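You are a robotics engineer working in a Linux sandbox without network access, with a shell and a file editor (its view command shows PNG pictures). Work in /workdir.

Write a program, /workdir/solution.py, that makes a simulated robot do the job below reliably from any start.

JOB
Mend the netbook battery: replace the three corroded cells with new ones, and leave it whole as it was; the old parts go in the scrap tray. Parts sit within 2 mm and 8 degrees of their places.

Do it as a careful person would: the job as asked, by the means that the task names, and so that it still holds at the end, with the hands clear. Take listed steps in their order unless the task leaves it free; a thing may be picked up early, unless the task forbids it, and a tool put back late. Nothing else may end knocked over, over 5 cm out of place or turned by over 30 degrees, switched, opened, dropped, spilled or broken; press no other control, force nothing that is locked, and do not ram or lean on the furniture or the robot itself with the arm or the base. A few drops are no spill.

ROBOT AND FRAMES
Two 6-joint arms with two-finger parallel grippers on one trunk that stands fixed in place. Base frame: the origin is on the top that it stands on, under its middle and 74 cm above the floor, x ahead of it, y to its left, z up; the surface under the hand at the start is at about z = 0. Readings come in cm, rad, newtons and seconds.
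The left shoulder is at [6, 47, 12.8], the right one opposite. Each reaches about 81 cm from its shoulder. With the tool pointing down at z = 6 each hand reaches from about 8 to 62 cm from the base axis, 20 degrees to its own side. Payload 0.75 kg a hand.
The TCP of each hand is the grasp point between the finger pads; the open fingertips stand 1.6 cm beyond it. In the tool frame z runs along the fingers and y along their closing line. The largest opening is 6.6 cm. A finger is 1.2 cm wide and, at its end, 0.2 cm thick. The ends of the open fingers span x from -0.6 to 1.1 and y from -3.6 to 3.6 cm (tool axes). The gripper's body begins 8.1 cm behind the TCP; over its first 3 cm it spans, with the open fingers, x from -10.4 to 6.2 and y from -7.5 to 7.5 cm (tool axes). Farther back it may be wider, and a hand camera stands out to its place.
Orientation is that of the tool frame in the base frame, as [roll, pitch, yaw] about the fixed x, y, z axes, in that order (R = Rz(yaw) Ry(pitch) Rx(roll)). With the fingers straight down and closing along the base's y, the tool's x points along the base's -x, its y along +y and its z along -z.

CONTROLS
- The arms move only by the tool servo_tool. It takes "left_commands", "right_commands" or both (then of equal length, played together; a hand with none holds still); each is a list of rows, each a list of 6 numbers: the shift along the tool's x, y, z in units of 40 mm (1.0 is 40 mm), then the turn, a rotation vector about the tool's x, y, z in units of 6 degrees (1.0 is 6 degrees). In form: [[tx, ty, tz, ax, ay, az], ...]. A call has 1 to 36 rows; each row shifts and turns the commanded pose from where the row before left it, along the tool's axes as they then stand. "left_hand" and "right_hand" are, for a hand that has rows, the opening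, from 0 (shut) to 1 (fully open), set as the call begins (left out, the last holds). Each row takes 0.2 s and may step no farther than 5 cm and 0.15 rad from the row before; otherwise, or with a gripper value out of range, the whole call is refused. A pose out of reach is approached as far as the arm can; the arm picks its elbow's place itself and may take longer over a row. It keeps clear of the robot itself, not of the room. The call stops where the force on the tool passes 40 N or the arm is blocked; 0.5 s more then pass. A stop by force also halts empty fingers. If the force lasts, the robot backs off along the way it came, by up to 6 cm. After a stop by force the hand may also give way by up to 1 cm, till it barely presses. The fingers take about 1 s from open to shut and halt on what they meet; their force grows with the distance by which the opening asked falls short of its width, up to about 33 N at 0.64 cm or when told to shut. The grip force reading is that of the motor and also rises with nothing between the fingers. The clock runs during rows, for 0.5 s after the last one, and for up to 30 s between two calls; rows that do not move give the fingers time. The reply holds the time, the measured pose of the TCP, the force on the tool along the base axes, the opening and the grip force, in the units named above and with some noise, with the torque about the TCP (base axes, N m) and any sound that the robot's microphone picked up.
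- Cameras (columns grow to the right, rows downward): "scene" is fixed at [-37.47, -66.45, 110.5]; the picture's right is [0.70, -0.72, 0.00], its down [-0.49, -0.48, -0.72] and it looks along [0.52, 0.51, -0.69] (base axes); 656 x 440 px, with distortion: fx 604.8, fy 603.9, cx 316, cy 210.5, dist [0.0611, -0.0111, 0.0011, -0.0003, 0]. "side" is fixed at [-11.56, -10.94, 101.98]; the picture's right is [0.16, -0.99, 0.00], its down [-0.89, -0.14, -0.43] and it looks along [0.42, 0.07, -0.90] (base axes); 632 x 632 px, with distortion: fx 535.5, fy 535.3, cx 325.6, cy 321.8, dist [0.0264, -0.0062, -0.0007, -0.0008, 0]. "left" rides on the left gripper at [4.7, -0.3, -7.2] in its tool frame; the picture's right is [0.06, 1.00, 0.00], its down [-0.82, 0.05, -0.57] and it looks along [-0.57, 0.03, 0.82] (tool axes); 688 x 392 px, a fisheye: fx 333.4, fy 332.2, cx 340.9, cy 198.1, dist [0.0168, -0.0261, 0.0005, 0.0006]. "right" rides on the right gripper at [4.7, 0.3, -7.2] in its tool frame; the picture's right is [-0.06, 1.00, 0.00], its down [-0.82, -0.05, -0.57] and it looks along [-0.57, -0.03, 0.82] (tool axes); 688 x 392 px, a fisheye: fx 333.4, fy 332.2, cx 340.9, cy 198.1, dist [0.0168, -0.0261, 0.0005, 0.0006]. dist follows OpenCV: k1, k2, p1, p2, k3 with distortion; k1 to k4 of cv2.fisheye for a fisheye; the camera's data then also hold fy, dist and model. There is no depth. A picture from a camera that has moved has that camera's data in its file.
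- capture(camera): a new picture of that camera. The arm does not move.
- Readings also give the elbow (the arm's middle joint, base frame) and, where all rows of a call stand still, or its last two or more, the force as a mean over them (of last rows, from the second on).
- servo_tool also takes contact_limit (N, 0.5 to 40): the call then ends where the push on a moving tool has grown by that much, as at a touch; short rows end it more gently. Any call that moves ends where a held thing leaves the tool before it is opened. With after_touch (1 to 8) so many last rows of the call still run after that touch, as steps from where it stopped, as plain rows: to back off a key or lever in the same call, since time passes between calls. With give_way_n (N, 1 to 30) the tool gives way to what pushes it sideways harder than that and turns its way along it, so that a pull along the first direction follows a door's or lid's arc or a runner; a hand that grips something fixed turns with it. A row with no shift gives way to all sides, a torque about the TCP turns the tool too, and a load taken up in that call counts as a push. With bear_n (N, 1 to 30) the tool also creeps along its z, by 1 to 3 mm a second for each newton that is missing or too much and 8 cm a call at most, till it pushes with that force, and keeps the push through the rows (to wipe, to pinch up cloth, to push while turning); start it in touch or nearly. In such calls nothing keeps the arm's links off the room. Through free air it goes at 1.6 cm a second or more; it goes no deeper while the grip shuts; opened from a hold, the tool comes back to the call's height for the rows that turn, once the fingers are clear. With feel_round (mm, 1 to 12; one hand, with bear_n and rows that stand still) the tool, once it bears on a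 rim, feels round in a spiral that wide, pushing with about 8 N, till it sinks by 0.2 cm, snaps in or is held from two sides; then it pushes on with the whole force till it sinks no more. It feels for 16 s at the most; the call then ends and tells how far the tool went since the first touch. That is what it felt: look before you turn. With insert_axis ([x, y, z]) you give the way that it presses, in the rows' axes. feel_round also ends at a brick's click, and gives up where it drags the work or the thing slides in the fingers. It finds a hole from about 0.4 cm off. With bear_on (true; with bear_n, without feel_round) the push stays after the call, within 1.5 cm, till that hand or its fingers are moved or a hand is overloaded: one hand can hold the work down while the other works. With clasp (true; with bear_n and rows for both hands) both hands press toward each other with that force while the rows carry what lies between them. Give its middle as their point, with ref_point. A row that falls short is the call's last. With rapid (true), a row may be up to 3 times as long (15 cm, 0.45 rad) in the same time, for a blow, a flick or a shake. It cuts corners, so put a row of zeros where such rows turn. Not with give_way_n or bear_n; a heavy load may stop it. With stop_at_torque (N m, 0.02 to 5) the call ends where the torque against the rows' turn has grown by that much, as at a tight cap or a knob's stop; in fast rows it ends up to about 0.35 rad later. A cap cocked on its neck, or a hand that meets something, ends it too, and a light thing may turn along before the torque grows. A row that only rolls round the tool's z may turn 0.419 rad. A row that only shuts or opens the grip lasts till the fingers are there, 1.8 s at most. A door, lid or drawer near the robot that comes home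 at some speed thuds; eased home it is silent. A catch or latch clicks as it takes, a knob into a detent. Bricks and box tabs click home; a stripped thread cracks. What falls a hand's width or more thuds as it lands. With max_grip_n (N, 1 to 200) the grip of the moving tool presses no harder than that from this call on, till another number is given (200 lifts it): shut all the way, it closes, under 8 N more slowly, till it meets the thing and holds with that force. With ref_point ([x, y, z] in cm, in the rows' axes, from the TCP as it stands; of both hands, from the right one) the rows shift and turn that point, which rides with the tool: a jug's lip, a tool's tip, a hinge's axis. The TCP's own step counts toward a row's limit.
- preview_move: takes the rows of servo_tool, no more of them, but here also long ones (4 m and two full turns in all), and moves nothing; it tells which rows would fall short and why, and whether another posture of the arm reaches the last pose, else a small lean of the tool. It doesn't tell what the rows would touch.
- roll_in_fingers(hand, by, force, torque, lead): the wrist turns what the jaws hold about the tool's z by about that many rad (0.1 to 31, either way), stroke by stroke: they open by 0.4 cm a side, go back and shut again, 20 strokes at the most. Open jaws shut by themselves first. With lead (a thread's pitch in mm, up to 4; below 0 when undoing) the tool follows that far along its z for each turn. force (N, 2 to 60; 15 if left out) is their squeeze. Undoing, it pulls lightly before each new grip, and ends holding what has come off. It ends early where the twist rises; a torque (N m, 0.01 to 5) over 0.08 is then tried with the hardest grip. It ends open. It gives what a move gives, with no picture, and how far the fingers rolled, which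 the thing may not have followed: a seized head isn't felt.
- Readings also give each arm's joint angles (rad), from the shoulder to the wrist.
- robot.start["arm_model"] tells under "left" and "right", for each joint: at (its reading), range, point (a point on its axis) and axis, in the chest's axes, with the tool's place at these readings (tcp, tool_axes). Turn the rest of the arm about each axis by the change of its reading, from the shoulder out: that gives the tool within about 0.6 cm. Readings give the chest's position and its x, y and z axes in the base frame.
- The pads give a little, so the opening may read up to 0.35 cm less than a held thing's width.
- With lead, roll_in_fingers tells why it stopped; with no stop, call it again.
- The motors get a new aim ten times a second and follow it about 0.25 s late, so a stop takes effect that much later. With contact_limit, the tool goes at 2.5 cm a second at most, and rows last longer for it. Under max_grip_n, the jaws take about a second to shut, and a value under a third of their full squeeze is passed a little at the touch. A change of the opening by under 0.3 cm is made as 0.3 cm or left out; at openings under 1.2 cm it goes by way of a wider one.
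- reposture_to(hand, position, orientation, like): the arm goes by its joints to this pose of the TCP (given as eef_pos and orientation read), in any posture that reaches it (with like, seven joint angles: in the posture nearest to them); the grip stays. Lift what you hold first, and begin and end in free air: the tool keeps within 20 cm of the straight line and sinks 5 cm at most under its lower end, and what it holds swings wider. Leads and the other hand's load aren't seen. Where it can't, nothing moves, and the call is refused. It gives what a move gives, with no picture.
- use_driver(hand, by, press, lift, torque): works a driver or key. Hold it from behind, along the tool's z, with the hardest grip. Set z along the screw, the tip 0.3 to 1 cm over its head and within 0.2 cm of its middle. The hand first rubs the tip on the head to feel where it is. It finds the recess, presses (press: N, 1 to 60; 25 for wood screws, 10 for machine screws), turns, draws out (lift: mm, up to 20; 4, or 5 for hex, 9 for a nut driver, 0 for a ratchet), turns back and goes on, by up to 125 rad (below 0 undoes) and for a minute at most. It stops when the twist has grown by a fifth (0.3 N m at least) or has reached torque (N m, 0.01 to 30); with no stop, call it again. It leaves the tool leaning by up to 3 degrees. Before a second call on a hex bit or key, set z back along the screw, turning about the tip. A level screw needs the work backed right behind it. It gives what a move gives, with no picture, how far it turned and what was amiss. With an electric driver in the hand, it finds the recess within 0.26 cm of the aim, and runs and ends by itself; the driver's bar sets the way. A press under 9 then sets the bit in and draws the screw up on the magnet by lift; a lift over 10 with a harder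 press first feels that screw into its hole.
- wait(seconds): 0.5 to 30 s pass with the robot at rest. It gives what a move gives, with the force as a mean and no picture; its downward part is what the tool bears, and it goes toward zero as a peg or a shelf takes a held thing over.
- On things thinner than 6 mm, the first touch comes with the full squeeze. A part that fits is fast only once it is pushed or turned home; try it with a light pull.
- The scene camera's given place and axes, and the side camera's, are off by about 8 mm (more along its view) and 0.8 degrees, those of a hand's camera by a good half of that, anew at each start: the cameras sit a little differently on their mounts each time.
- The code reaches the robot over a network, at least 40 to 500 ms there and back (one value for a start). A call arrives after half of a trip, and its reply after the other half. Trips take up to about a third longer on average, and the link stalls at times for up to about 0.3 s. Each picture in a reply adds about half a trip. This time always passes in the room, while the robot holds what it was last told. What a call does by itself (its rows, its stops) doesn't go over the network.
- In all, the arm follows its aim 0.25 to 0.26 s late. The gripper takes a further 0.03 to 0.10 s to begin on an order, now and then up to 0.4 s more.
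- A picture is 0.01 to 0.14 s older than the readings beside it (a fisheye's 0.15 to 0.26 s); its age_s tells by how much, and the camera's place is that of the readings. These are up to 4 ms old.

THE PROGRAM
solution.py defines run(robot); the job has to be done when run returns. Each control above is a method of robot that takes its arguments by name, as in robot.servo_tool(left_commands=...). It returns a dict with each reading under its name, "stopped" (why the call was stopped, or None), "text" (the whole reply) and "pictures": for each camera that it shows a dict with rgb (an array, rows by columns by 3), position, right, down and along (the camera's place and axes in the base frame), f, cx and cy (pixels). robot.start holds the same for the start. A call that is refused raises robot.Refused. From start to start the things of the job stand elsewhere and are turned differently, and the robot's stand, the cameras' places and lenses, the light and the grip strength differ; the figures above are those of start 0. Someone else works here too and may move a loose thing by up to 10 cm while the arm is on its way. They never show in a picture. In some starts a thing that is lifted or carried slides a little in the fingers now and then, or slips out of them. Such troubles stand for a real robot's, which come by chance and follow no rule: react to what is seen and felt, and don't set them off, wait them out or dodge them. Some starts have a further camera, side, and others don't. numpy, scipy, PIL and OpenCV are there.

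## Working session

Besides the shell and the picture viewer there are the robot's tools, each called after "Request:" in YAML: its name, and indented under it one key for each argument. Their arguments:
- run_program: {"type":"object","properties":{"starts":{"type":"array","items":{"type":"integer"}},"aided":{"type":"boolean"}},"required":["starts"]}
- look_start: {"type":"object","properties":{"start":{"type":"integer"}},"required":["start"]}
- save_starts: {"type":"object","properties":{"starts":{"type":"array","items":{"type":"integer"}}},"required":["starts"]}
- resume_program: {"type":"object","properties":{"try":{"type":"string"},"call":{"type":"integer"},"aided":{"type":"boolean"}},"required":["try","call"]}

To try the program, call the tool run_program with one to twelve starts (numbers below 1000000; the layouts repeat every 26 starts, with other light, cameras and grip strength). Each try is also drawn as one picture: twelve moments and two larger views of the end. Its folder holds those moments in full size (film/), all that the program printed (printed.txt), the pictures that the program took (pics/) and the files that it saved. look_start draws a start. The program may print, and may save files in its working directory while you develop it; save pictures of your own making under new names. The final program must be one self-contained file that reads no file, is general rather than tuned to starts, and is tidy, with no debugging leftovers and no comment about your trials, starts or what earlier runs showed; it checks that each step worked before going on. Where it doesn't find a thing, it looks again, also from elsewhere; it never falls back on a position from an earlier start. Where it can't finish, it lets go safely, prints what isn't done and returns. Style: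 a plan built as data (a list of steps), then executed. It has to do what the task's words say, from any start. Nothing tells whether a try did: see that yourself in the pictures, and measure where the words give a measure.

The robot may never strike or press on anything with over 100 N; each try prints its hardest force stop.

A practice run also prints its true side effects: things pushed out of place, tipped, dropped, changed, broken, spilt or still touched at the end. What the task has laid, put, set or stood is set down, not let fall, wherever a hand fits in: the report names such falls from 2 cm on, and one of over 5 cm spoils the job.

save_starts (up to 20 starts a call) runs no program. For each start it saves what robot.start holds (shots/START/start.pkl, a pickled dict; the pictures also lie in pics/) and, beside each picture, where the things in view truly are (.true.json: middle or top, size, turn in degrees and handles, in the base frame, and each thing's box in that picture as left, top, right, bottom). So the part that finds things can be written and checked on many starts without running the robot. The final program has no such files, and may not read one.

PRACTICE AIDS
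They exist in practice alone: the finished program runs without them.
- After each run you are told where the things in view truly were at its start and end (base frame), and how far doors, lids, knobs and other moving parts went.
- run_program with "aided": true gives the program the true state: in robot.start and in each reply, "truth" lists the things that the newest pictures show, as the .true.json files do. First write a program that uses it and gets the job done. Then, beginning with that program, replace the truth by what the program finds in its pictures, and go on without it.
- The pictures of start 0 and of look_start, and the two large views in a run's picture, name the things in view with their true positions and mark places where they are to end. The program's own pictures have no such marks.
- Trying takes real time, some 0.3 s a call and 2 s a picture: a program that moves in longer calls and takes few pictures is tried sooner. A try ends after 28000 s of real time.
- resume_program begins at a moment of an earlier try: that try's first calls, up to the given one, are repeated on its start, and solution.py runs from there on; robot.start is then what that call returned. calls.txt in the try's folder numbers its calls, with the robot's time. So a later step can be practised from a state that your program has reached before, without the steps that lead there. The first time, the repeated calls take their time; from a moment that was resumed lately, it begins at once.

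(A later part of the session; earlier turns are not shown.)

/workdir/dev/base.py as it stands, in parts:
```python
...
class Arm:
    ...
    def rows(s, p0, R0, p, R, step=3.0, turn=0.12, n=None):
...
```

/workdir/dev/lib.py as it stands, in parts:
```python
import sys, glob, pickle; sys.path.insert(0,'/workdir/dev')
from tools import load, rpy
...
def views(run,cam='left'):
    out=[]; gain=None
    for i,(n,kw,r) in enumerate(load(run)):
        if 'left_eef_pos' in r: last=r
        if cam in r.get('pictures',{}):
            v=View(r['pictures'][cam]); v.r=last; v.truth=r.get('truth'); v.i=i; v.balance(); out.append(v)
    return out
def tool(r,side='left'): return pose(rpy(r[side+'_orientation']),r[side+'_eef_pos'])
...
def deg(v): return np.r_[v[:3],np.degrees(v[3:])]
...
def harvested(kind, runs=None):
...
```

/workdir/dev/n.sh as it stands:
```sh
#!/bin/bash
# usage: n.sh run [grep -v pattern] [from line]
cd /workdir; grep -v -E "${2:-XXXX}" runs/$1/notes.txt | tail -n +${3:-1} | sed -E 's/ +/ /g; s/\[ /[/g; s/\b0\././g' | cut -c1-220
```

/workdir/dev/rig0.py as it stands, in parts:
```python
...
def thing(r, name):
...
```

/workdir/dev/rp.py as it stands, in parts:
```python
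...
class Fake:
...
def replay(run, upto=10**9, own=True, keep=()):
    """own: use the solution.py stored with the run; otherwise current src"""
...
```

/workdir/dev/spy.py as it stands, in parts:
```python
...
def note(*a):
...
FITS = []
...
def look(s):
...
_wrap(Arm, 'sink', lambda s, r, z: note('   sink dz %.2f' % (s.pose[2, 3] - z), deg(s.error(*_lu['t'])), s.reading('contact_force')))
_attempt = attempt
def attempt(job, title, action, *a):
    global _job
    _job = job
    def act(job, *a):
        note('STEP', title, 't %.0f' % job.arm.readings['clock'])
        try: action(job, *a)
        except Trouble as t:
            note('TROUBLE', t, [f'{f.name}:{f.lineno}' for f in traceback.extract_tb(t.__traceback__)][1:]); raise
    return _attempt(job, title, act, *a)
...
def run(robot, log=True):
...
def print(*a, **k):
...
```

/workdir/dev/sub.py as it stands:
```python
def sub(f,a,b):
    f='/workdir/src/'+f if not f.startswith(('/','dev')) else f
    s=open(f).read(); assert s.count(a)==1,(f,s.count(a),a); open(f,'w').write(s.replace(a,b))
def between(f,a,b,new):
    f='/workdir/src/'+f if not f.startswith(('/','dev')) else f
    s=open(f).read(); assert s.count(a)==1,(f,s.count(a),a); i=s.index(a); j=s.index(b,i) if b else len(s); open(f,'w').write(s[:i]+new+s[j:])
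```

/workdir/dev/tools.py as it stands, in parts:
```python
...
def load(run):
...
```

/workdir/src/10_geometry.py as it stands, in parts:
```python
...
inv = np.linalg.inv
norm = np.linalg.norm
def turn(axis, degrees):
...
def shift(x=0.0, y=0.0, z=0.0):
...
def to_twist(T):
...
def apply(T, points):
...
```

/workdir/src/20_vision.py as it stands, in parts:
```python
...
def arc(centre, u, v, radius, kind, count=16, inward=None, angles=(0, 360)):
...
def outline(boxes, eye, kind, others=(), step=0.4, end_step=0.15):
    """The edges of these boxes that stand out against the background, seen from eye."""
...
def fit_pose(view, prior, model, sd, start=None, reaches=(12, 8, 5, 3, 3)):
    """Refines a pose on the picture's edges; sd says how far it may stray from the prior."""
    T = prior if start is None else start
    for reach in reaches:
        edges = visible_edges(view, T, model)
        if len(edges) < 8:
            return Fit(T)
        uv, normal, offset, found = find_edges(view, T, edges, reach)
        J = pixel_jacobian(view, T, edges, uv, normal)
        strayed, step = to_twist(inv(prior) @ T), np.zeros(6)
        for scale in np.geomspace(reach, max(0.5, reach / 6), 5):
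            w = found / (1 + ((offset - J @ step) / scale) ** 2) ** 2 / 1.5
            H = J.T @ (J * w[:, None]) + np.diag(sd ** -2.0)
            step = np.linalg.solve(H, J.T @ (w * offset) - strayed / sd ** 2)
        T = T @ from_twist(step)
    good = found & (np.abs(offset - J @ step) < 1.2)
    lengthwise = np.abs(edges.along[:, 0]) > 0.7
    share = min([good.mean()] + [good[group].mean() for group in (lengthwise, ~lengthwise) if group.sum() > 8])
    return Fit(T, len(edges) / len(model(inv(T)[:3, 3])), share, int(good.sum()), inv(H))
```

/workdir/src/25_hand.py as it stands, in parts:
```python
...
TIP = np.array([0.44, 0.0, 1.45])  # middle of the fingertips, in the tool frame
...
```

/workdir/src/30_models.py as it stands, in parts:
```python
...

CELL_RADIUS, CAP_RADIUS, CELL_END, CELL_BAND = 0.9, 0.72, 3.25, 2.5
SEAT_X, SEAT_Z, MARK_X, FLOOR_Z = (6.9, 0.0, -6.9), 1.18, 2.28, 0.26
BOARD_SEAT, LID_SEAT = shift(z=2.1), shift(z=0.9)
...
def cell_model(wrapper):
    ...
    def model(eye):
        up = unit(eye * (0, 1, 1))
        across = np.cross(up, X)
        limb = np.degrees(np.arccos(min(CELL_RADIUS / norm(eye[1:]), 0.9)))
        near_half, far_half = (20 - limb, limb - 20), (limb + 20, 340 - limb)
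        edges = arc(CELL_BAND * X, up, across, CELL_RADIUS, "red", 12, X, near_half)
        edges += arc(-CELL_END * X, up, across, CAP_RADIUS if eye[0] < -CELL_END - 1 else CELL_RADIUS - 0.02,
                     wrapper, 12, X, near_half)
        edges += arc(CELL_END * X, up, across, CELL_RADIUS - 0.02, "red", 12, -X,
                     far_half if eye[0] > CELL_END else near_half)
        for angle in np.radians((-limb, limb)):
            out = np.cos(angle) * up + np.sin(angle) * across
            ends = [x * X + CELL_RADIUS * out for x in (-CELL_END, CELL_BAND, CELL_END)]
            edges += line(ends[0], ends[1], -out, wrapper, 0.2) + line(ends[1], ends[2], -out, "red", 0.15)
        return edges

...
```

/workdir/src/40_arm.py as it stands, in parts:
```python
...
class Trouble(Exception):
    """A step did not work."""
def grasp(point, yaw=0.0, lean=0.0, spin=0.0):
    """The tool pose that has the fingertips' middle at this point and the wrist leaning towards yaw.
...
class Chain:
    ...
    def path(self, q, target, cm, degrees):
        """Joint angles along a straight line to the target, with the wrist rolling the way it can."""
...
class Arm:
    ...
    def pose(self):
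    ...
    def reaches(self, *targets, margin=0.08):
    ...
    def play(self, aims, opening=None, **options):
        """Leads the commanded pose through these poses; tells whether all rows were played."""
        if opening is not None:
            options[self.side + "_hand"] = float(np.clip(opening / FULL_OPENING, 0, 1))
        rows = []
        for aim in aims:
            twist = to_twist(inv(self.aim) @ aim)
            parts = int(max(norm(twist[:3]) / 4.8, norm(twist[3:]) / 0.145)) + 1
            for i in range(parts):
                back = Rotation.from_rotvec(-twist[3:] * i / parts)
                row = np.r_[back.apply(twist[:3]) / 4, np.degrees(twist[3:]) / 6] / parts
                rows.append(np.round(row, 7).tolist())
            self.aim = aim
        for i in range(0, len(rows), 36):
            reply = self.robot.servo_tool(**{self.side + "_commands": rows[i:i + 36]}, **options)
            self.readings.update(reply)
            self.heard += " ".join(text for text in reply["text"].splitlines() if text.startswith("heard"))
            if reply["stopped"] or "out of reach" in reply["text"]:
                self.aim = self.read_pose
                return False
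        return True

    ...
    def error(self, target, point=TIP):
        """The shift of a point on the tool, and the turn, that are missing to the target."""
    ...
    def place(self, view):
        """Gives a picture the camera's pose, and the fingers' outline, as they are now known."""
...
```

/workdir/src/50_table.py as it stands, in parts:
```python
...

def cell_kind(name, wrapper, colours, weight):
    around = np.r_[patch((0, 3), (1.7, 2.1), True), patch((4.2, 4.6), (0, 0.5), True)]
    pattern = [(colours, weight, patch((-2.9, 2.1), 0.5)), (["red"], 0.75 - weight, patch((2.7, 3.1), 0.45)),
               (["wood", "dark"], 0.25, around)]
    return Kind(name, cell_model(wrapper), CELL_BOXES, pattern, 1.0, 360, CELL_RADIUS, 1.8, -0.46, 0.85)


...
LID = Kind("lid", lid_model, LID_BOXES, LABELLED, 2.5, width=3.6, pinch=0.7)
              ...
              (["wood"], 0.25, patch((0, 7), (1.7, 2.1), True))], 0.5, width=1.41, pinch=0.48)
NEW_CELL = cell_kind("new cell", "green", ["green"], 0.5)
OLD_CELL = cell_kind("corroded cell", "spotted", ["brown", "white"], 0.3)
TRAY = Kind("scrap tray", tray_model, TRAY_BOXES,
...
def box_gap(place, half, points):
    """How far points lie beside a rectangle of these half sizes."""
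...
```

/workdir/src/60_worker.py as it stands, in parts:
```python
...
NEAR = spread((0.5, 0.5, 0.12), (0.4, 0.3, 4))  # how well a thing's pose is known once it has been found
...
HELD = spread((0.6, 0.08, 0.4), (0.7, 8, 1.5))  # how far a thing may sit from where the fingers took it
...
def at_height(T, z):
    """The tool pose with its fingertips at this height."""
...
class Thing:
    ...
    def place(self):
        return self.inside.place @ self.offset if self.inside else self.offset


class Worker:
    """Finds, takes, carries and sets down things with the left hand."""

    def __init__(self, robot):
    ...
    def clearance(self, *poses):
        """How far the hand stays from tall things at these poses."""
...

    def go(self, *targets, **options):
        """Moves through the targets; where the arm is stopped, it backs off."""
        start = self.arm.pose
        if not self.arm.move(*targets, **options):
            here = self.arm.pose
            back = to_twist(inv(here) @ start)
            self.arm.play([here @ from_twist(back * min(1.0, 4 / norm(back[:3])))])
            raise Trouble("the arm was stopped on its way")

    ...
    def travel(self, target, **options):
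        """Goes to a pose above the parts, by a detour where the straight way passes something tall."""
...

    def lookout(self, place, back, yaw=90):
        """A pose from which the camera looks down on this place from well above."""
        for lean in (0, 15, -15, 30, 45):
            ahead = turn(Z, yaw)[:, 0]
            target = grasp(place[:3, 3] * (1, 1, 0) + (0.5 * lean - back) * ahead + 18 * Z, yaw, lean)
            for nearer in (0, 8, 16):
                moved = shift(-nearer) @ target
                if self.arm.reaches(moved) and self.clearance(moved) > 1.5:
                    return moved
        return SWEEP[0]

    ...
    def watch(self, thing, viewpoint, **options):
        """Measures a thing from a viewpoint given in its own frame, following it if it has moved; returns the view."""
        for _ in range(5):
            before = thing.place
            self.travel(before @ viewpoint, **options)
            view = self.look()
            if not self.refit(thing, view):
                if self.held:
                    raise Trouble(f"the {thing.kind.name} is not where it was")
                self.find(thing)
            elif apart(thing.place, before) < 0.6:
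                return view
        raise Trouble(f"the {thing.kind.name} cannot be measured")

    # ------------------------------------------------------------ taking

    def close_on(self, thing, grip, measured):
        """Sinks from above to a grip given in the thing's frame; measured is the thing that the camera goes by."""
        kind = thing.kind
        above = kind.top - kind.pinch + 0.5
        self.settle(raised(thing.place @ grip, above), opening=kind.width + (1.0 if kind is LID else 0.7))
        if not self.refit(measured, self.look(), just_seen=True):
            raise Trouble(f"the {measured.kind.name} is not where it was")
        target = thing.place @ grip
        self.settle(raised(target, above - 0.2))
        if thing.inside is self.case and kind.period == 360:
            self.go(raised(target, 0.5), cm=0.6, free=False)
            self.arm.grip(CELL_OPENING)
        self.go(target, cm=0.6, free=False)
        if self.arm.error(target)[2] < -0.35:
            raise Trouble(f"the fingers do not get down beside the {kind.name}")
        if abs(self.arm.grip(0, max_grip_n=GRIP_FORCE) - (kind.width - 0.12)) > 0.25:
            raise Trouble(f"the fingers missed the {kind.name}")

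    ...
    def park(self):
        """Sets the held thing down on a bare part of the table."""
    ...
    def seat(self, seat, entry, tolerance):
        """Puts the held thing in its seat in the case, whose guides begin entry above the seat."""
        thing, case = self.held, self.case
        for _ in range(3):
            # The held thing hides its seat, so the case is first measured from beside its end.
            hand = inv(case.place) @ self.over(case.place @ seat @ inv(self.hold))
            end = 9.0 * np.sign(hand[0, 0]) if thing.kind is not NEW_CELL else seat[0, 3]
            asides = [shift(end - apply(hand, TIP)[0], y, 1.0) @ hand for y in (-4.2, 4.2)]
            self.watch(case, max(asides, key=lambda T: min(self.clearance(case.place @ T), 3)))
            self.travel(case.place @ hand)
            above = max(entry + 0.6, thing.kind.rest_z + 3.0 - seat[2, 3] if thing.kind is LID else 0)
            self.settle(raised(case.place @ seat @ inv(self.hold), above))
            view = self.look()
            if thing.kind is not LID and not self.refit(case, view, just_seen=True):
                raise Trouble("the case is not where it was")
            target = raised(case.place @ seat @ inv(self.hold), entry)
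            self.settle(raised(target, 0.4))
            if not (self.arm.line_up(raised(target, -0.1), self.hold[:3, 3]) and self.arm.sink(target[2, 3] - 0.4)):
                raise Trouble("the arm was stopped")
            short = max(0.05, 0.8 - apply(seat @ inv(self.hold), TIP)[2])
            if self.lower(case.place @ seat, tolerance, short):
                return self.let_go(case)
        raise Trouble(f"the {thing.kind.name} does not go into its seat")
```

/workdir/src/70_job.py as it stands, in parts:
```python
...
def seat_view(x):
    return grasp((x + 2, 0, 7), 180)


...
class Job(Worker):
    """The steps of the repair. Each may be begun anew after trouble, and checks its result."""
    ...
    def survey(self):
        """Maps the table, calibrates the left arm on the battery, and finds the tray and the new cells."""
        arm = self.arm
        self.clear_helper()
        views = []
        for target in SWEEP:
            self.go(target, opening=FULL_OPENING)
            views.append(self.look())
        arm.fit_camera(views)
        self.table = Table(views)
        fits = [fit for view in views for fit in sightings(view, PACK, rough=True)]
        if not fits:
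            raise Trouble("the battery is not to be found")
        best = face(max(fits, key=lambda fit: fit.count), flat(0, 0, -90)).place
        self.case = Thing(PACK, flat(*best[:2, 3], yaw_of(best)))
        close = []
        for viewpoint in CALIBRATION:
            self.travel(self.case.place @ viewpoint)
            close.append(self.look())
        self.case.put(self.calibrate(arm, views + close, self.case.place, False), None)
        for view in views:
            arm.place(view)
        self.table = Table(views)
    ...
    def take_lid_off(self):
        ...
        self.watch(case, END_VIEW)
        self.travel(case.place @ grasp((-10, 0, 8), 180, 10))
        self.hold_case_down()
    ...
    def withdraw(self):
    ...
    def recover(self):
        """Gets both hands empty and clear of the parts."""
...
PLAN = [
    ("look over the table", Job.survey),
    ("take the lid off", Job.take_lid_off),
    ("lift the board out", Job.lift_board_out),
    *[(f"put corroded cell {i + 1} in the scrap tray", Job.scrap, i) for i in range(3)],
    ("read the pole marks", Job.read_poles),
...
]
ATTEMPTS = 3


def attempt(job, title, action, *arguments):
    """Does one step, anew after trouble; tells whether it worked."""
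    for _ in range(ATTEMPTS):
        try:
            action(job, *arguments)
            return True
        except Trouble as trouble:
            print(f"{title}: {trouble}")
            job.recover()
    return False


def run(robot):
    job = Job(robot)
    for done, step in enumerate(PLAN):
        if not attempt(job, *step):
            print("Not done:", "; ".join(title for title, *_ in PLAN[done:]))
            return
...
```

```bash
cd /workdir; cat > dev/e.py <<'E'
import sys; sys.path.insert(0,'/workdir/dev')
from sub import *
sub('30_models.py','= 0.9, 0.72, 3.25, 2.5','= 0.9, 0.72, 3.25, 2.5')
sub('30_models.py','''        edges += arc(-CELL_END * X, up,''','''        edges += arc((0.06 - CELL_END) * X, up,''')
sub('30_models.py','''        edges += arc(CELL_END * X, up,''','''        edges += arc((CELL_END - 0.02) * X, up,''')
sub('20_vision.py','''    good = found & (np.abs(offset - J @ step) < 1.2)''','''    good = found & (np.abs(offset - J @ step) < np.clip(0.09 * view.f[0] / norm(apply(T, edges.P), axis=1), 1.2, 2.5))''')
sub('60_worker.py','''    def lookout(self''','''    def vantage(self, target):
        """This pose, or where there is no room for it, one that looks at the same spot more from the side."""
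        tip = apply(target, TIP)
        spot = shift(*tip[:2])
        for angle in (0, 12, 24, 36):
            for axis in (X, -X, Y, -Y):
                T = at_height(spot @ pose(turn(axis, angle)) @ inv(spot) @ target, tip[2])
                if self.arm.reaches(T, margin=0.12) and self.clearance(T) > 1.0:
                    return T
        return target

    def lookout(self''')
sub('60_worker.py','''            self.travel(before @ viewpoint, **options)''','''            self.travel(before @ viewpoint if self.held else self.vantage(before @ viewpoint), **options)''')
sub('60_worker.py','''key=lambda T: min(self.clearance(case.place @ T), 3)))''','''key=lambda T: self.roominess(case.place @ T)))''')
sub('60_worker.py','''    def go(self''','''    def roominess(self, *poses):
        """The clearance at these poses as far as it matters; none where they are out of reach."""
        return min(self.clearance(*poses), 2.5) if self.arm.reaches(*poses, margin=0.15) else -np.inf

    def go(self''')
sub('70_job.py','self.travel(self.case.place @ viewpoint)','self.travel(self.vantage(self.case.place @ viewpoint))')
sub('70_job.py','self.travel(case.place @ grasp((-10, 0, 8), 180, 10))','self.travel(self.vantage(case.place @ grasp((-10, 0, 8), 180, 10)))')
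E
python3 dev/e.py; dev/mk.sh; cat > dev/t.py <<'E'
from lib import *
H=harvested('NEW_CELL'); S=[]
for v,T,prior,share in H:
    f=fit_pose(v,prior,NEW_CELL.model,NEAR if (v.T@T)[2,3]<1 else HELD,T); S.append((f.share,share,(v.T@f.T)[2,3],v.name))
print([(round(a,2),round(b,2),n) for a,b,z,n in sorted(S)[:12]]); print(np.percentile([z for a,b,z,n in S if z<1],[5,50,95]))
E
python3 dev/t.py | sed 's/np.float64//g'
```

```text
[((0.67), (0.67), '025_start108:232'), ((0.67), (0.67), '025_start108:204'), ((0.67), (0.67), '025_start110:211'), ((0.67), (0.67), '025_start108:290'), ((0.67), (0.67), '024_start0:235'), ((0.67), (0.67), '025_start107:205'), ((0.67), (0.67), '025_start107:265'), ((0.67), (0.69), '024_start0:298'), ((0.69), (0.64), '025_start110:207'), ((0.69), (0.69), '025_start107:232'), ((0.69), (0.69), '024_start0:267'), ((0.72), (0.67), '025_start106:204')]
[0.702 0.777 0.905]
```

```bash
cd /workdir; cat > dev/e.py <<'E'
import sys; sys.path.insert(0,'/workdir/dev')
from sub import *
sub('50_table.py','def cell_kind(name, wrapper, colours, weight):','def cell_kind(name, wrapper, colours, weight, pinch):')
sub('50_table.py','1.8, -0.46, 0.85)','1.8, pinch, 0.85)')
sub('50_table.py','["green"], 0.5)','["green"], 0.5, -0.38)')
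sub('50_table.py','["brown", "white"], 0.3)','["brown", "white"], 0.3, -0.46)')
sub('70_job.py','return grasp((x + 2, 0, 7), 180)','return grasp((x - 0.5, 0, 7), 180, 20)')
sub('60_worker.py','''        if thing.inside is self.case and kind.period == 360:''','''        if kind.period == 360 and self.case.covers(thing):''')
sub('60_worker.py','''        return self.inside.place @ self.offset if self.inside else self.offset
''','''        return self.inside.place @ self.offset if self.inside else self.offset

    def covers(self, other):
        """Whether the other thing's middle lies within this one's outline."""
        return box_gap(self.place, self.kind.half, other.place[:3, 3]) == 0
''')
sub('60_worker.py','''            view = self.look()
            if thing.kind is not LID and''','''            view = self.look()
            if not self.hold_seen:
                raise Trouble(f"the {thing.kind.name} cannot be measured in the fingers")
            if thing.kind is not LID and''')
sub('40_arm.py','''            reply = self.robot.servo_tool(**{self.side + "_commands": rows[i:i + 36]}, **options)
''','''            try:
                reply = self.robot.servo_tool(**{self.side + "_commands": rows[i:i + 36]}, **options)
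            except self.robot.Refused as refusal:
                self.aim = self.read_pose
                raise Trouble(f"a move was refused: {refusal}")
''')
between('70_job.py','def attempt(job','def run(robot)','''def attempt(job, title, action, *arguments):
    """Does one step, anew after trouble; tells whether it worked."""
    for tried in range(ATTEMPTS):
        try:
            if tried:
                job.recover()
            action(job, *arguments)
            return True
        except Trouble as trouble:
            print(f"{title}: {trouble}")
    return False


''')
sub('70_job.py','''            print("Not done:"''','''            attempt(job, "let go", Job.give_up)
            print("Not done:"''')
sub('70_job.py','''        if self.held:
            self.park()


PLAN''','''        if self.held:
            self.park()

    def give_up(self):
        self.recover()
        self.withdraw()


PLAN''')
sub('70_job.py','ATTEMPTS = 3','ATTEMPTS = 4')
sub('../dev/spy.py','''_attempt = attempt
''','''_rec = Job.recover
def _recover(s):
    note('RECOVER')
    try: _rec(s)
    except Trouble as t:
        note('TROUBLE', t, [f'{f.name}:{f.lineno}' for f in traceback.extract_tb(t.__traceback__)][1:]); raise
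Job.recover = _recover
_attempt = attempt
''')
E
python3 dev/e.py; dev/mk.sh
```

```text
(no output)
```

Request:
run_program:
  starts: [105,106,109,111,112,113]
  aided: true

```text
start 105: the program ran to its end; ended at 690 s after 430 calls; force stops 0; side effects: none; picture: runs/026_start105/film.png
truly, at the start (base frame, cm): green cell middle [25.7, 35.4, 0.9], turned -139.0 degrees; green cell middle [27.4, 20.0, 0.9], turned 59.0 degrees; green cell middle [11.5, 28.5, 0.9], turned 61.0 degrees; battery lid middle [20.6, 18.0, 2.2], turned -90.0 degrees; scrap tray top [23.5, -10.0, 0.4], turned -59.0 degrees; cell rest middle [25.4, 43.0, 0.7], turned -82.0 degrees; battery case middle [20.6, 18.0, 1.4], turned -90.0 degrees; battery leaflet middle [49.1, 15.0, 13.3], turned -95.0 degrees; scrap tray middle [23.5, -10.0, 1.2], turned -59.0 degrees
truly, at the end (base frame, cm): green cell middle [20.0, 24.7, 1.2], turned -89.0 degrees; green cell middle [20.3, 10.9, 1.2], turned -89.0 degrees; green cell middle [20.1, 17.8, 1.2], turned -89.0 degrees; battery lid middle [20.2, 17.8, 2.2], turned -89.0 degrees; corroded cell middle [23.0, -10.4, 1.3], turned -58.0 degrees; corroded cell middle [26.5, -8.3, 1.3], turned -59.0 degrees; corroded cell middle [20.3, -12.0, 1.3], turned -59.0 degrees; scrap tray top [23.5, -10.0, 0.4], turned -59.0 degrees; cell rest middle [25.4, 43.0, 0.7], turned -82.0 degrees; battery case middle [20.2, 17.8, 1.4], turned -89.0 degrees; battery leaflet middle [49.1, 15.0, 13.3], turned -95.0 degrees; scrap tray middle [23.5, -10.0, 1.2], turned -59.0 degrees
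put corroded cell 3 in the scrap tray: the scrap tray is not where it was
lay new cell 3 in, red end to plus: the new cell does not lie in its seat
lay new cell 3 in, red end to plus: the new cell does not lie in its seat
The battery is mended.

start 106: the program ran to its end; ended at 932 s after 548 calls; force stops 0; side effects: none; picture: runs/026_start106/film.png
truly, at the start (base frame, cm): green cell middle [37.5, 20.9, 0.9], turned -126.0 degrees; green cell middle [18.3, 18.5, 0.9], turned -30.0 degrees; green cell middle [22.1, 26.7, 0.9], turned 52.0 degrees; battery lid middle [30.6, 18.0, 2.2], turned -90.0 degrees; scrap tray top [21.7, -6.1, 0.4], turned -67.0 degrees; cell rest middle [32.6, 41.5, 0.7], turned -90.0 degrees; battery case middle [30.6, 18.0, 1.4], turned -90.0 degrees; battery leaflet middle [53.7, 9.4, 13.3], turned -95.0 degrees
truly, at the end (base frame, cm): protection board middle [25.2, 14.7, 0.5], turned -88.0 degrees; green cell middle [32.4, 10.5, 1.1], turned -88.0 degrees; green cell middle [32.1, 24.3, 1.1], turned -88.0 degrees; green cell middle [32.3, 17.4, 1.1], turned -88.0 degrees; battery lid middle [11.1, 14.7, 1.3], turned -69.0 degrees; corroded cell middle [21.1, -6.8, 1.3], turned -65.0 degrees; corroded cell middle [24.9, -5.1, 1.3], turned -66.0 degrees; corroded cell middle [18.8, -7.9, 1.3], turned -67.0 degrees; scrap tray top [21.7, -6.2, 0.4], turned -67.0 degrees; cell rest middle [32.6, 41.5, 0.7], turned -90.0 degrees; battery case middle [32.3, 17.4, 1.4], turned -88.0 degrees; scrap tray middle [21.7, -6.2, 1.2], turned -67.0 degrees; battery leaflet middle [53.7, 9.4, 13.3], turned -95.0 degrees
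put the board back: the board does not go into its seat
put the board back: the board does not go into its seat
put the board back: the board does not go into its seat
put the board back: the board does not go into its seat
Not done: put the board back; put the lid on; press the lid till it clicks;

start 109: the program ran to its end; ended at 638 s after 421 calls; force stops 0; side effects: none; picture: runs/026_start109/film.png
truly, at the start (base frame, cm): green cell middle [37.9, 22.6, 0.9], turned -83.0 degrees; green cell middle [24.4, 5.8, 0.9], turned 118.0 degrees; green cell middle [10.1, 23.6, 0.9], turned 30.0 degrees; battery lid middle [30.6, 18.0, 2.2], turned -90.0 degrees; scrap tray top [29.7, -7.5, 0.4], turned -59.0 degrees; scrap tray middle [29.7, -7.5, 1.2], turned -59.0 degrees; cell rest middle [32.6, 41.5, 0.7], turned -90.0 degrees; battery case middle [30.6, 18.0, 1.4], turned -90.0 degrees; battery leaflet middle [59.8, 8.8, 13.3], turned -89.0 degrees
truly, at the end (base frame, cm): green cell middle [30.8, 16.0, 1.2], turned -88.0 degrees; green cell middle [31.1, 9.1, 1.2], turned -88.0 degrees; green cell middle [30.5, 22.9, 1.1], turned -87.0 degrees; battery lid middle [30.8, 16.0, 2.2], turned -88.0 degrees; corroded cell middle [33.4, -5.6, 1.3], turned -58.0 degrees; corroded cell middle [30.4, -7.9, 1.3], turned -58.0 degrees; corroded cell middle [27.8, -9.7, 1.3], turned -59.0 degrees; scrap tray top [29.9, -7.7, 0.4], turned -59.0 degrees; cell rest middle [32.6, 41.5, 0.7], turned -90.0 degrees; battery case middle [30.8, 16.0, 1.4], turned -88.0 degrees; scrap tray middle [29.9, -7.7, 1.2], turned -59.0 degrees; battery leaflet middle [59.8, 8.8, 13.3], turned -89.0 degrees
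put corroded cell 3 in the scrap tray: the corroded cell does not get down 
The battery is mended.

start 111: the program ran to its end; ended at 688 s after 436 calls; force stops 0; side effects: none; picture: runs/026_start111/film.png
truly, at the start (base frame, cm): green cell middle [12.5, 25.7, 0.9], turned 161.0 degrees; green cell middle [20.4, 14.0, 0.9], turned -10.0 degrees; green cell middle [38.7, 4.5, 0.9], turned -95.0 degrees; battery lid middle [30.6, 18.0, 2.2], turned -90.0 degrees; scrap tray top [24.7, -6.5, 0.4], turned -108.0 degrees; cell rest middle [32.6, 41.5, 0.7], turned -90.0 degrees; battery leaflet middle [56.2, 24.0, 13.3], turned -91.0 degrees; battery case middle [30.6, 18.0, 1.4], turned -90.0 degrees
truly, at the end (base frame, cm): green cell middle [31.4, 24.3, 1.2], turned -89.0 degrees; green cell middle [31.5, 17.4, 1.1], turned -89.0 degrees; green cell middle [31.5, 10.5, 1.1], turned -90.0 degrees; battery lid middle [31.5, 17.4, 2.2], turned -89.0 degrees; corroded cell middle [25.4, -7.0, 1.3], turned -107.0 degrees; corroded cell middle [28.0, -7.7, 1.3], turned -108.0 degrees; corroded cell middle [21.7, -5.7, 1.3], turned -108.0 degrees; scrap tray top [24.7, -6.5, 0.4], turned -108.0 degrees; cell rest middle [32.6, 41.5, 0.7], turned -90.0 degrees; battery case middle [31.5, 17.4, 1.4], turned -89.0 degrees; battery leaflet middle [56.2, 24.0, 13.3], turned -91.0 degrees; scrap tray middle [24.7, -6.5, 1.2], turned -108.0 degrees
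put the board back: the board does not go into its seat
The battery is mended.

start 112: the program ran to its end; ended at 670 s after 485 calls; force stops 0; side effects: none; picture: runs/026_start112/film.png
truly, at the start (base frame, cm): green cell middle [40.1, 11.7, 0.9], turned -14.0 degrees; green cell middle [41.1, 49.7, 0.9], turned -47.0 degrees; green cell middle [38.5, 35.3, 0.9], turned -62.0 degrees; battery lid middle [30.6, 23.0, 2.2], turned -90.0 degrees; scrap tray top [38.8, -5.0, 0.4], turned -74.0 degrees; cell rest middle [30.2, 49.3, 0.7], turned -87.0 degrees; battery case middle [30.6, 23.0, 1.4], turned -90.0 degrees; battery leaflet middle [61.2, 26.7, 13.3], turned -92.0 degrees
truly, at the end (base frame, cm): green cell middle [30.8, 14.7, 1.2], turned -90.0 degrees; green cell middle [30.8, 28.4, 1.2], turned -90.0 degrees; green cell middle [30.8, 21.5, 1.2], turned -90.0 degrees; battery lid middle [30.8, 21.5, 2.2], turned -90.0 degrees; corroded cell middle [39.7, -5.2, 1.3], turned -74.0 degrees; corroded cell middle [42.5, -4.2, 1.3], turned -74.0 degrees; corroded cell middle [35.7, -6.2, 1.3], turned -75.0 degrees; scrap tray top [38.8, -5.0, 0.4], turned -74.0 degrees; battery case middle [30.8, 21.5, 1.4], turned -90.0 degrees; cell rest middle [30.2, 49.3, 0.7], turned -87.0 degrees; battery leaflet middle [61.2, 26.7, 13.3], turned -92.0 degrees; scrap tray middle [38.8, -5.0, 1.2], turned -74.0 degrees
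put the board back: the board does not go into its seat
put the board back: the board does not go into its seat
The battery is mended.

start 113: the program ran to its end; ended at 407 s after 252 calls; force stops 0; side effects: none; picture: runs/026_start113/film.png
truly, at the start (base frame, cm): green cell middle [37.9, 21.8, 0.9], turned 91.0 degrees; green cell middle [34.0, 53.6, 0.9], turned -45.0 degrees; green cell middle [21.2, 45.8, 0.9], turned -92.0 degrees; battery lid middle [30.6, 18.0, 2.2], turned -90.0 degrees; scrap tray top [31.3, -7.5, 0.4], turned -73.0 degrees; scrap tray middle [31.3, -7.5, 1.2], turned -73.0 degrees; battery case middle [30.6, 18.0, 1.4], turned -90.0 degrees; cell rest middle [32.6, 41.5, 0.7], turned -90.0 degrees; battery leaflet middle [58.2, 9.2, 13.3], turned -95.0 degrees
truly, at the end (base frame, cm): protection board middle [17.6, 22.8, 0.5], turned -90.0 degrees; green cell middle [37.9, 21.8, 0.9], turned 91.0 degrees; green cell middle [34.0, 53.6, 0.9], turned -45.0 degrees; green cell middle [21.2, 45.8, 0.9], turned -92.0 degrees; battery lid middle [23.6, 17.6, 1.3], turned -89.0 degrees; corroded cell middle [30.5, 24.8, 1.2], turned -90.0 degrees; corroded cell middle [22.7, 0.6, 0.9], turned -163.0 degrees; corroded cell middle [34.8, -6.6, 1.3], turned -74.0 degrees; scrap tray top [31.4, -7.6, 0.4], turned -73.0 degrees; cell rest middle [32.6, 41.5, 0.7], turned -90.0 degrees; battery case middle [30.5, 18.0, 1.4], turned -90.0 degrees; scrap tray middle [31.4, -7.6, 1.2], turned -73.0 degrees; battery leaflet middle [58.2, 9.2, 13.3], turned -95.0 degrees
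put corroded cell 2 in the scrap tray: the corroded cell does not get down 
put corroded cell 2 in the scrap tray: the scrap tray is not where it was
put corroded cell 2 in the scrap tray: the corroded cell does not get down 
put corroded cell 2 in the scrap tray: the scrap tray is not where it was
Not done: put corroded cell 2 in the scrap tray; put corroded cell 3 in the
```

```bash
cd /workdir; cat > dev/tr.sh <<'E'
#!/bin/bash
# usage: tr.sh run pattern before [exclude] [max]
cd /workdir; dev/n.sh $1 "${4:-XXXX}" | sed -E 's/ sd \[[^]]*\]//; s/ p-?0?\.0\)/)/' | grep -m ${5:-9} -B $3 -E "TROUBLE.*$2" | sed -E "s/ \['.*//"
E
chmod +x dev/tr.sh; dev/tr.sh 026_start105 'tray' 4; dev/tr.sh 026_start105 'seat' 7;  dev/tr.sh 026_start109 'tray' 12; dev/tr.sh 026_start113 'tray' 11 XXX 2; dev/tr.sh 026_start106 'board' 30 XXX 1
```

```text
[160] grip (0,) 1.68
[162] hold corroded cell w 1.68 sh .89 iv .77 n 75 d [-.04 .01 -.02 . -2.03 -.01]
[164] hold corroded cell w 1.68 sh .86 iv .78 n 74 d [-.03 .02 -.07 -. .53 -.1 ]
[164] refit scrap tray FAIL (22.97 -10.37 -.04 y120.7) sh 1.00 iv .34 n 43 d [-.01 -. -.03 .01 -.02 .01]
[164] TROUBLE the scrap tray is not where it was
[281] settle l z 3.62 [.04 -.04 -.01 -.16]
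[286] lineup [-.1 .14 -.47 .08 .38 .24]
[287] sink dz .10 [-.1 -.09 .21 -1.21 -.11 .33] [-1.1 1.4 3. ]
[289] hold new cell w 1.68 sh .83 iv .77 n 74 d [-.01 . -.02 -. .34 -.09]
[289] lower True (20.08 24.32 1.27 y-89.9) [.07 .05 .18 .7 ]
[290] grip (2.05,) 2.07
[293] refit case OK (20.05 17.27 .14 y-89.8) sh 1.00 iv .45 n 77 d [.15 -.04 .05 -.01 .04 .18]
[293] TROUBLE the new cell does not lie in its seat
--
[312] settle l z 3.62 [.02 .03 -.02 .15]
[314] lineup [-.06 .09 -.43 -.2 .39 -.12]
[315] sink dz -.04 [.05 -.11 .35 -1.56 -.39 -.17] [-1.3 2.7 3.6]
[317] hold new cell w 1.68 sh .81 iv .78 n 74 d [-.03 .01 -.05 -. .74 -.04]
[317] lower True (20.03 24.22 1.28 y-89.8) [.06 .01 .13 1.21]
[318] grip (2.05,) 2.07
[321] refit case OK (20.04 17.15 .15 y-89.9) sh 1.00 iv .45 n 79 d [.17 -.02 .06 . .05 -.07]
[321] TROUBLE the new cell does not lie in its seat
[161] grip (0,) 1.69
[163] hold corroded cell w 1.69 sh 1.00 iv .68 n 71 d [-.21 -.02 .05 -. -3.99 .06]
[165] hold corroded cell w 1.69 sh .94 iv .69 n 70 d [. . -.11 . .69 -.03]
[165] refit scrap tray OK (30.24 -7.23 -.12 y121.7) sh 1.00 iv .40 n 51 d [.02 -.04 -.06 -.05 -.05 .02]
[167] settle l z 3.00 [.03 . -.24 -.28]
[169] hold corroded cell w 1.69 sh .94 iv .69 n 70 d [. -.02 .04 -. -.49 .41]
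[170] lower False (27.92 -6.31 1.18 y-148.3) [.33 1.43 1.66 .67]
[172] hold corroded cell w 1.69 sh .97 iv .69 n 71 d [-. .02 -.05 . .47 -.42]
[172] refit scrap tray OK (30.26 -7.25 -.09 y121.8) sh 1.00 iv .55 n 71 d [-.03 -. .03 -.06 -.05 .15]
[176] settle l z 3.03 [-.07 -.16 .05 -.38]
[178] hold corroded cell w 1.69 sh .92 iv .71 n 71 d [.01 -.03 .11 -. -3.42 .48]
[179] lower False (27.93 -6.34 1.21 y-148.2) [.15 1. 1.74 3.36]
[179] TROUBLE the corroded cell does not get down into the tray
[145] hold corroded cell w 1.68 sh .95 iv .72 n 73 d [-. -.04 .04 -. -3.66 .44]
[148] hold corroded cell w 1.68 sh .97 iv .71 n 73 d [.01 .01 -.1 -. -.56 -.36]
[148] refit scrap tray OK (30.26 -8.32 -.02 y-74.4) sh .97 iv .52 n 66 d [-.01 -.02 -.01 -.07 .04 -.01]
[150] settle l z 3.04 [-.02 -.02 -.13 -.45]
[152] hold corroded cell w 1.68 sh .60 iv .68 n 47 d [-.27 .09 .79 -.01 -9.31 -1.63]
[153] lower False (31.10 -5.75 1.28 y15.6) [.42 .16 .82 1.2 ]
[155] hold corroded cell w 1.68 sh .63 iv .69 n 54 d [-.26 .07 .69 -. -9.6 -1.59]
[155] refit scrap tray OK (30.28 -8.31 -.04 y-74.4) sh 1.00 iv .52 n 67 d [-. .02 -.02 -.07 .04 .04]
[158] settle l z 2.62 [-.07 -.01 -.07 -.07]
[160] hold corroded cell w 1.68 sh .54 iv .69 n 51 d [-.02 .01 -. -. -11.78 -.05]
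[161] lower False (30.81 -5.57 1.57 y15.6) [.26 .24 1.2 1.43]
[161] TROUBLE the corroded cell does not get down into the tray
--
[170] refit corroded cell OK (21.79 -.01 .84 y15.5) sh .92 iv .85 n 83 d [-.29 .04 -.17 . -.1 -.41]
[170] STEP put corroded cell 2 in the scrap tray t 257
[173] refit scrap tray OK (30.32 -8.34 -.01 y-74.4) sh 1.00 iv 1.00 n 128 d [.03 .03 .03 -. .01 -.04]
[175] refit corroded cell OK (21.85 -.01 .87 y15.6) sh .93 iv 1.00 n 99 d [.05 -.02 .03 -. -.01 .09]
[176] settle l z 2.27 [-.02 -.03 -.12 -.36]
[177] refit corroded cell OK (21.86 .01 .91 y15.7) sh .96 iv 1.00 n 101 d [.02 .01 .04 -. -.03 .07]
[178] settle l z 2.11 [-.06 .08 -.03 -.41]
[180] grip (0,) 1.71
[182] hold corroded cell w 1.71 sh .89 iv .71 n 68 d [. .03 .09 -. 1.37 -.01]
[184] hold corroded cell w 1.68 sh .75 iv .71 n 59 d [-. .01 -.01 -. -.94 .25]
[184] refit scrap tray FAIL (30.32 -8.34 -.01 y-74.4) sh 1.00 iv .39 n 50 d [.01 -. -.03 -.11 .03 -.03]
[184] TROUBLE the scrap tray is not where it was
[278] hold board w 1.30 sh 1.00 iv .63 n 128 d [. -. . -.13 -.02 -.01]
[278] refit case OK (32.22 17.72 .04 y-87.9) sh .97 iv .23 n 45 d [-.07 .01 -.04 .01 .06 -.07]
[280] settle l z 3.95 [-.13 .01 -.06 -.25]
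[281] hold board w 1.27 sh .98 iv .62 n 126 d [. -. . -.14 .2 .08]
[281] refit case OK (32.25 17.72 .08 y-87.7) sh 1.00 iv .33 n 58 d [. .03 .04 . -.06 .17]
[282] settle l z 3.79 [-. -. .03 -.15]
[288] lineup [-.07 .04 -.4 .2 1.51 .07]
[289] sink dz .31 [-.04 -.02 -.01 -.18 1.3 .2 ] [-6.1 6.5 9.7]
[291] hold board w 1.27 sh .75 iv .62 n 103 d [-.02 . .02 -.01 1.34 .05]
[292] lower False (32.25 17.72 2.18 y-87.7) [.31 .46 .65 .47]
[294] hold board w 1.27 sh 1.00 iv .63 n 128 d [. . . .02 -.26 -.1 ]
[294] refit case OK (32.24 17.71 .05 y-87.8) sh .94 iv .23 n 44 d [.01 -.01 -.03 .01 .06 -.14]
[296] settle l z 3.94 [-.07 .05 -.02 -.26]
[297] hold board w 1.27 sh .89 iv .62 n 119 d [. -. . -.02 .3 .08]
[297] refit case OK (32.26 17.71 .06 y-87.7) sh 1.00 iv .32 n 56 d [.01 .02 .01 -.01 -.11 .15]
[298] settle l z 3.76 [-.02 .04 . -.19]
[305] lineup [-.02 .04 -.25 .28 1.32 -.19]
[306] sink dz .33 [-.1 .09 -.04 .28 1.32 -.19] [-3. 4.4 8.8]
[308] hold board w 1.27 sh .85 iv .62 n 112 d [-.01 -. .01 -.02 1.14 .14]
[309] lower False (32.26 17.71 2.16 y-87.7) [.2 .34 .68 .61]
[311] hold board w 1.27 sh 1.00 iv .63 n 128 d [-. .01 -.01 .06 -.29 -.22]
[311] refit case OK (32.28 17.69 .04 y-87.9) sh .90 iv .23 n 44 d [.01 .02 -.02 .01 .04 -.19]
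[313] settle l z 3.94 [-.08 -.05 .03 -.3 ]
[314] hold board w 1.27 sh .94 iv .62 n 122 d [. -. .01 .04 .29 .07]
[314] refit case OK (32.28 17.69 .08 y-87.7) sh .95 iv .32 n 56 d [. -. .04 -. -.05 .17]
[315] settle l z 3.77 [.08 .08 .06 .03]
[318] lineup [-.08 .07 -.49 .35 1.44 .12]
[319] sink dz .32 [-.07 -.03 -.02 -.13 1.11 .72] [-4.8 4.2 9.5]
[321] hold board w 1.27 sh .75 iv .62 n 103 d [-.02 . .01 .04 1.13 .03]
[322] lower False (32.28 17.69 2.18 y-87.7) [.23 .43 .66 .47]
[322] TROUBLE the board does not go into its seat
```

```bash
cd /workdir; cat > dev/t.py <<'E'
from rp import *
import numpy as np, io, contextlib
def truth(L,c,name):
    r=[t for t in L[c][2].get('truth',[]) if t['name']==name]
    return r
for run in sys.argv[1:]:
    import builtins
    G={}; L=load('/workdir/runs/'+run)
    src=open(f'/workdir/runs/{run}/solution.py').read(); exec(compile(src,'sol','exec'),G)
    W=G['Worker']; old=W.refit; rows=[]
    def refit(s,thing,view,just_seen=False):
        r=old(s,thing,view,just_seen)
        if just_seen and s.held and s.held.kind.name=='board':
            c=G['_rob'].n; rel=G['inv'](s.case.place)@s.held.place
            b,k=truth(L,c,'protection board'),truth(L,c,'battery case')
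            if b and k:
                K=G['flat'](*k[0]['centre'][:2],k[0]['yaw']); t=G['apply'](G['inv'](K),b[0]['centre'])-(0,0,.47)
                rows.append(np.r_[c,rel[:3,3],t-rel[:3,3]])
        return r
    W.refit=refit
    with contextlib.redirect_stdout(io.StringIO()):
        try: G['run'](Fake(L,10**9,()),False)
        except End: pass
    print(run); print(np.round(rows,2))
E
python3 dev/t.py 026_start106 026_start111 026_start112 026_start109; python3 dev/rp.py 026_start106 278,281 1 0,0,688,392 2 >/dev/null
```

```text
026_start106
[[281.     0.07   0.28   3.44  -0.06  -0.08  -0.01]
 [297.     0.13   0.2    3.4   -0.02  -0.01   0.03]
 [314.     0.03   0.22   3.35  -0.03  -0.02  -0.02]
 [347.     0.13   0.2    3.44  -0.02  -0.    -0.01]
 [362.    -0.02   0.21   3.39   0.02  -0.01   0.04]
 [375.    -0.02   0.27   3.33   0.03   0.03   0.  ]
 [414.     0.04   0.21   3.27  -0.13  -0.01   0.06]
 [429.     0.1    0.24   3.43  -0.09   0.06  -0.  ]
 [449.     0.02   0.21   3.38  -0.01   0.09   0.05]
 [488.     0.07   0.22   3.46  -0.06   0.08  -0.03]
 [504.     0.02   0.3    3.39  -0.01  -0.     0.04]
 [524.    -0.     0.24   3.41   0.01  -0.04   0.02]]
026_start111
[[289.    -0.08   0.21   3.44  -0.02  -0.01  -0.01]
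 [301.    -0.05   0.15   3.33  -0.05   0.05  -0.  ]
 [321.    -0.01   0.11   3.43   0.01  -0.01   0.  ]
 [357.     0.04   0.16   3.41   0.06   0.04   0.02]
 [377.     0.02   0.11   3.44  -0.12  -0.01  -0.01]]
026_start112
[[274.     0.12   0.07   3.42  -0.02  -0.07   0.01]
 [286.     0.14   0.16   3.48  -0.04  -0.06   0.05]
 [301.     0.07   0.06   3.39   0.03  -0.06   0.04]
 [334.     0.14   0.08   3.52   0.06   0.02   0.01]
 [346.     0.14   0.09   3.5    0.06   0.01   0.03]
 [365.     0.12   0.07   3.39   0.08   0.03   0.04]
 [400.     0.21   0.06   3.44  -0.01   0.04  -0.01]
 [413.     0.12   0.02   3.42   0.08  -0.03   0.01]
 [428.     0.1    0.13   3.53   0.    -0.03   0.  ]]
026_start109
[[352.    -0.02   0.01   3.51   0.02  -0.01   0.02]]
```

View /workdir/view/a.png

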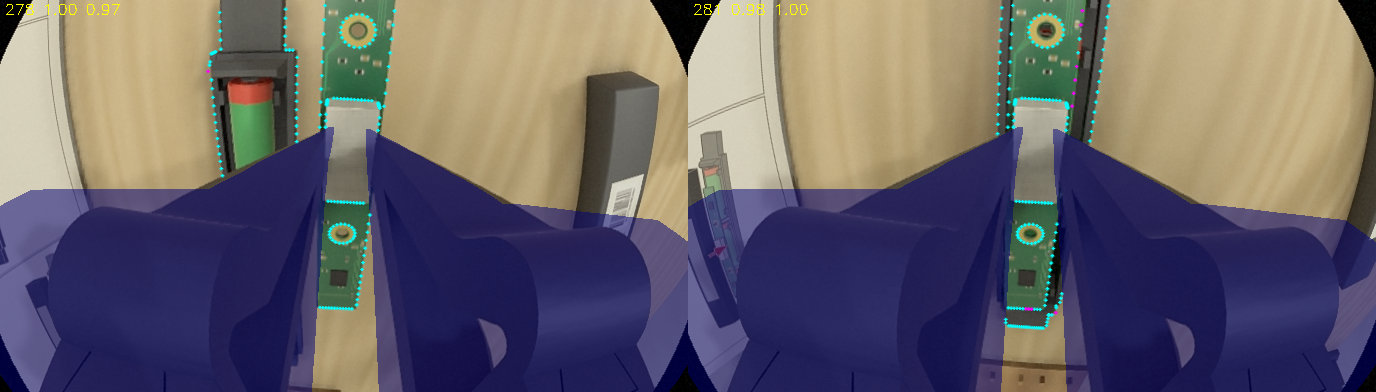

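```bash
cd /workdir; cat > dev/t.py <<'E'
from rp import *
import numpy as np
G=replay('026_start106',281,keep=(281,)); globals().update({k:v for k,v in G.items() if not k.startswith('__')}); job=G['_job']; print=G['_print']
v=[f for f in FITS if f[0]==281][0][1]
print(deg(to_twist(inv(job.arm.pose)@v.tool)), 'hold',job.hold, 'case',job.case.place)
print(apply(job.arm.pose,TIP), apply(job.arm.pose@job.hold,(0,0,0)))
t=job.case.place@BOARD_SEAT@inv(job.hold); print(apply(t,TIP), deg(job.arm.error(t)))
L=G['L']
for i in range(279,290): print(i,L[i][0],L[i][2].get('left_eef_pos'),L[i][2].get('left_orientation'),L[i][2].get('clock'))
E
python3 dev/t.py
```

```text
log ends
[ 0.05 -0.17 -0.01  0.15 -0.01 -0.01] hold [[ 1.    0.    0.02  0.27]
 [ 0.   -1.   -0.01  0.03]
 [ 0.02  0.01 -1.    1.95]
 [ 0.    0.    0.    1.  ]] case [[ 0.04  1.    0.   32.25]
 [-1.    0.04  0.   17.72]
 [ 0.    0.    1.    0.08]
 [ 0.    0.    0.    1.  ]]
[32.38 17.55  4.01] [32.36 17.71  3.51]
[32.28 17.56  2.69] [-0.1   0.01 -1.32 -0.19  1.37 -0.16]
279 servo_tool [32.34, 17.61, 6.02] [-3.107, -0.037, -1.48] 543.1
280 servo_tool [32.29, 17.7, 5.51] [-3.098, -0.031, -1.478] 544.5
281 capture None None None
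282 servo_tool [32.2, 17.72, 5.26] [-3.1, -0.035, -1.478] 546.4
283 servo_tool [32.11, 17.86, 5.23] [-3.101, -0.028, -1.476] 548.0
284 servo_tool [32.34, 17.67, 5.25] [-3.091, -0.04, -1.479] 549.6
285 servo_tool [32.11, 17.61, 5.23] [-3.104, -0.042, -1.48] 551.2
286 servo_tool [32.34, 17.66, 5.2] [-3.093, -0.04, -1.483] 552.8
287 servo_tool [32.29, 17.65, 5.18] [-3.094, -0.042, -1.484] 554.4
288 servo_tool [32.25, 17.69, 5.19] [-3.096, -0.038, -1.482] 556.0
289 servo_tool [32.23, 17.73, 4.8] [-3.099, -0.031, -1.484] 557.9
```

```bash
cd /workdir; cat > dev/t.py <<'E'
from lib import *
for run in sys.argv[1:]:
    L=load('/workdir/runs/'+run); st=L[0][2]
    def cam(p): return pose(Rotation.from_matrix(np.c_[p["right"], p["down"], p["along"]]).as_matrix(), p["position"])
    m=inv(tool(st))@cam(st['pictures']['left']); D=[]
    for n,kw,r in L[1:]:
        if 'left_eef_pos' in r: last=r
        if 'left' in r.get('pictures',{}): D.append(deg(to_twist(inv(tool(last))@cam(r['pictures']['left'])@inv(m))))
    D=np.array(D); print(run,'med',np.median(D,0).round(2),'mad',np.median(np.abs(D-np.median(D,0)),0).round(2),'max',np.abs(D-np.median(D,0)).max(0).round(2), m[:3,3])
print({k:v for k,v in st['pictures']['left'].items() if k!='rgb'}); print([k for k in L[-2][2]]); print([ (r.keys(), r['text']) for n,k,r in L if n=='capture'][0])
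E
python3 dev/t.py 026_start106 026_start111 026_start112 026_start109 026_start105 024_start0
```

```text
026_start106 med [ 0.09 -0.17 -0.01  0.21 -0.    0.03] mad [0.02 0.01 0.01 0.03 0.03 0.03] max [0.2  0.26 0.08 0.18 0.21 0.09] [ 4.643 -0.258 -7.265]
026_start111 med [ 0.04 -0.12  0.   -0.01  0.08  0.03] mad [0.02 0.01 0.01 0.03 0.03 0.03] max [0.1  0.18 0.05 0.14 0.1  0.11] [ 4.701 -0.246 -7.245]
026_start112 med [ 0.14 -0.05 -0.01 -0.09 -0.14  0.03] mad [0.02 0.01 0.01 0.03 0.03 0.03] max [0.14 0.17 0.07 0.17 0.15 0.09] [ 4.657 -0.321 -7.266]
026_start109 med [ 0.05  0.14  0.    0.09 -0.07  0.  ] mad [0.02 0.01 0.02 0.03 0.03 0.03] max [0.23 0.17 0.08 0.17 0.2  0.09] [ 4.812 -0.377 -7.264]
026_start105 med [-0.07  0.08 -0.   -0.07 -0.04 -0.06] mad [0.01 0.01 0.01 0.02 0.02 0.03] max [0.12 0.17 0.04 0.11 0.1  0.1 ] [ 4.82  -0.278 -7.239]
024_start0 med [ 0.03  0.1  -0.01 -0.04 -0.04 -0.04] mad [0.02 0.02 0.01 0.03 0.03 0.03] max [0.17 0.15 0.08 0.11 0.19 0.12] [ 4.8   -0.332 -7.23 ]
{'position': array([30.19, 37.27, 34.2 ]), 'right': array([-0.061,  0.998,  0.006]), 'down': array([0.823, 0.047, 0.566]), 'along': array([ 0.565,  0.04 , -0.825]), 'f': 333.4, 'cx': 340.9, 'cy': 198.1, 'fy': 332.2, 'dist': array([ 0.017, -0.026,  0.001,  0.001]), 'model': 'fisheye', 'age_s': 0.196}
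['stopped', 'text', 'clock', 'left_eef_pos', 'left_orientation', 'left_contact_force', 'left_wrist_torque', 'left_opening', 'left_grip_force', 'left_joint angles', 'left_elbow', 'right_eef_pos', 'right_orientation', 'right_contact_force', 'right_wrist_torque', 'right_opening', 'right_grip_force', 'right_joint angles', 'right_elbow', "left joints allow a turn about the tool's z of", 'chest position', 'chest axes', 'stops so far', 'truth', 'pictures']
(dict_keys(['stopped', 'text', 'taken', 'truth', 'pictures']), 'taken')
```

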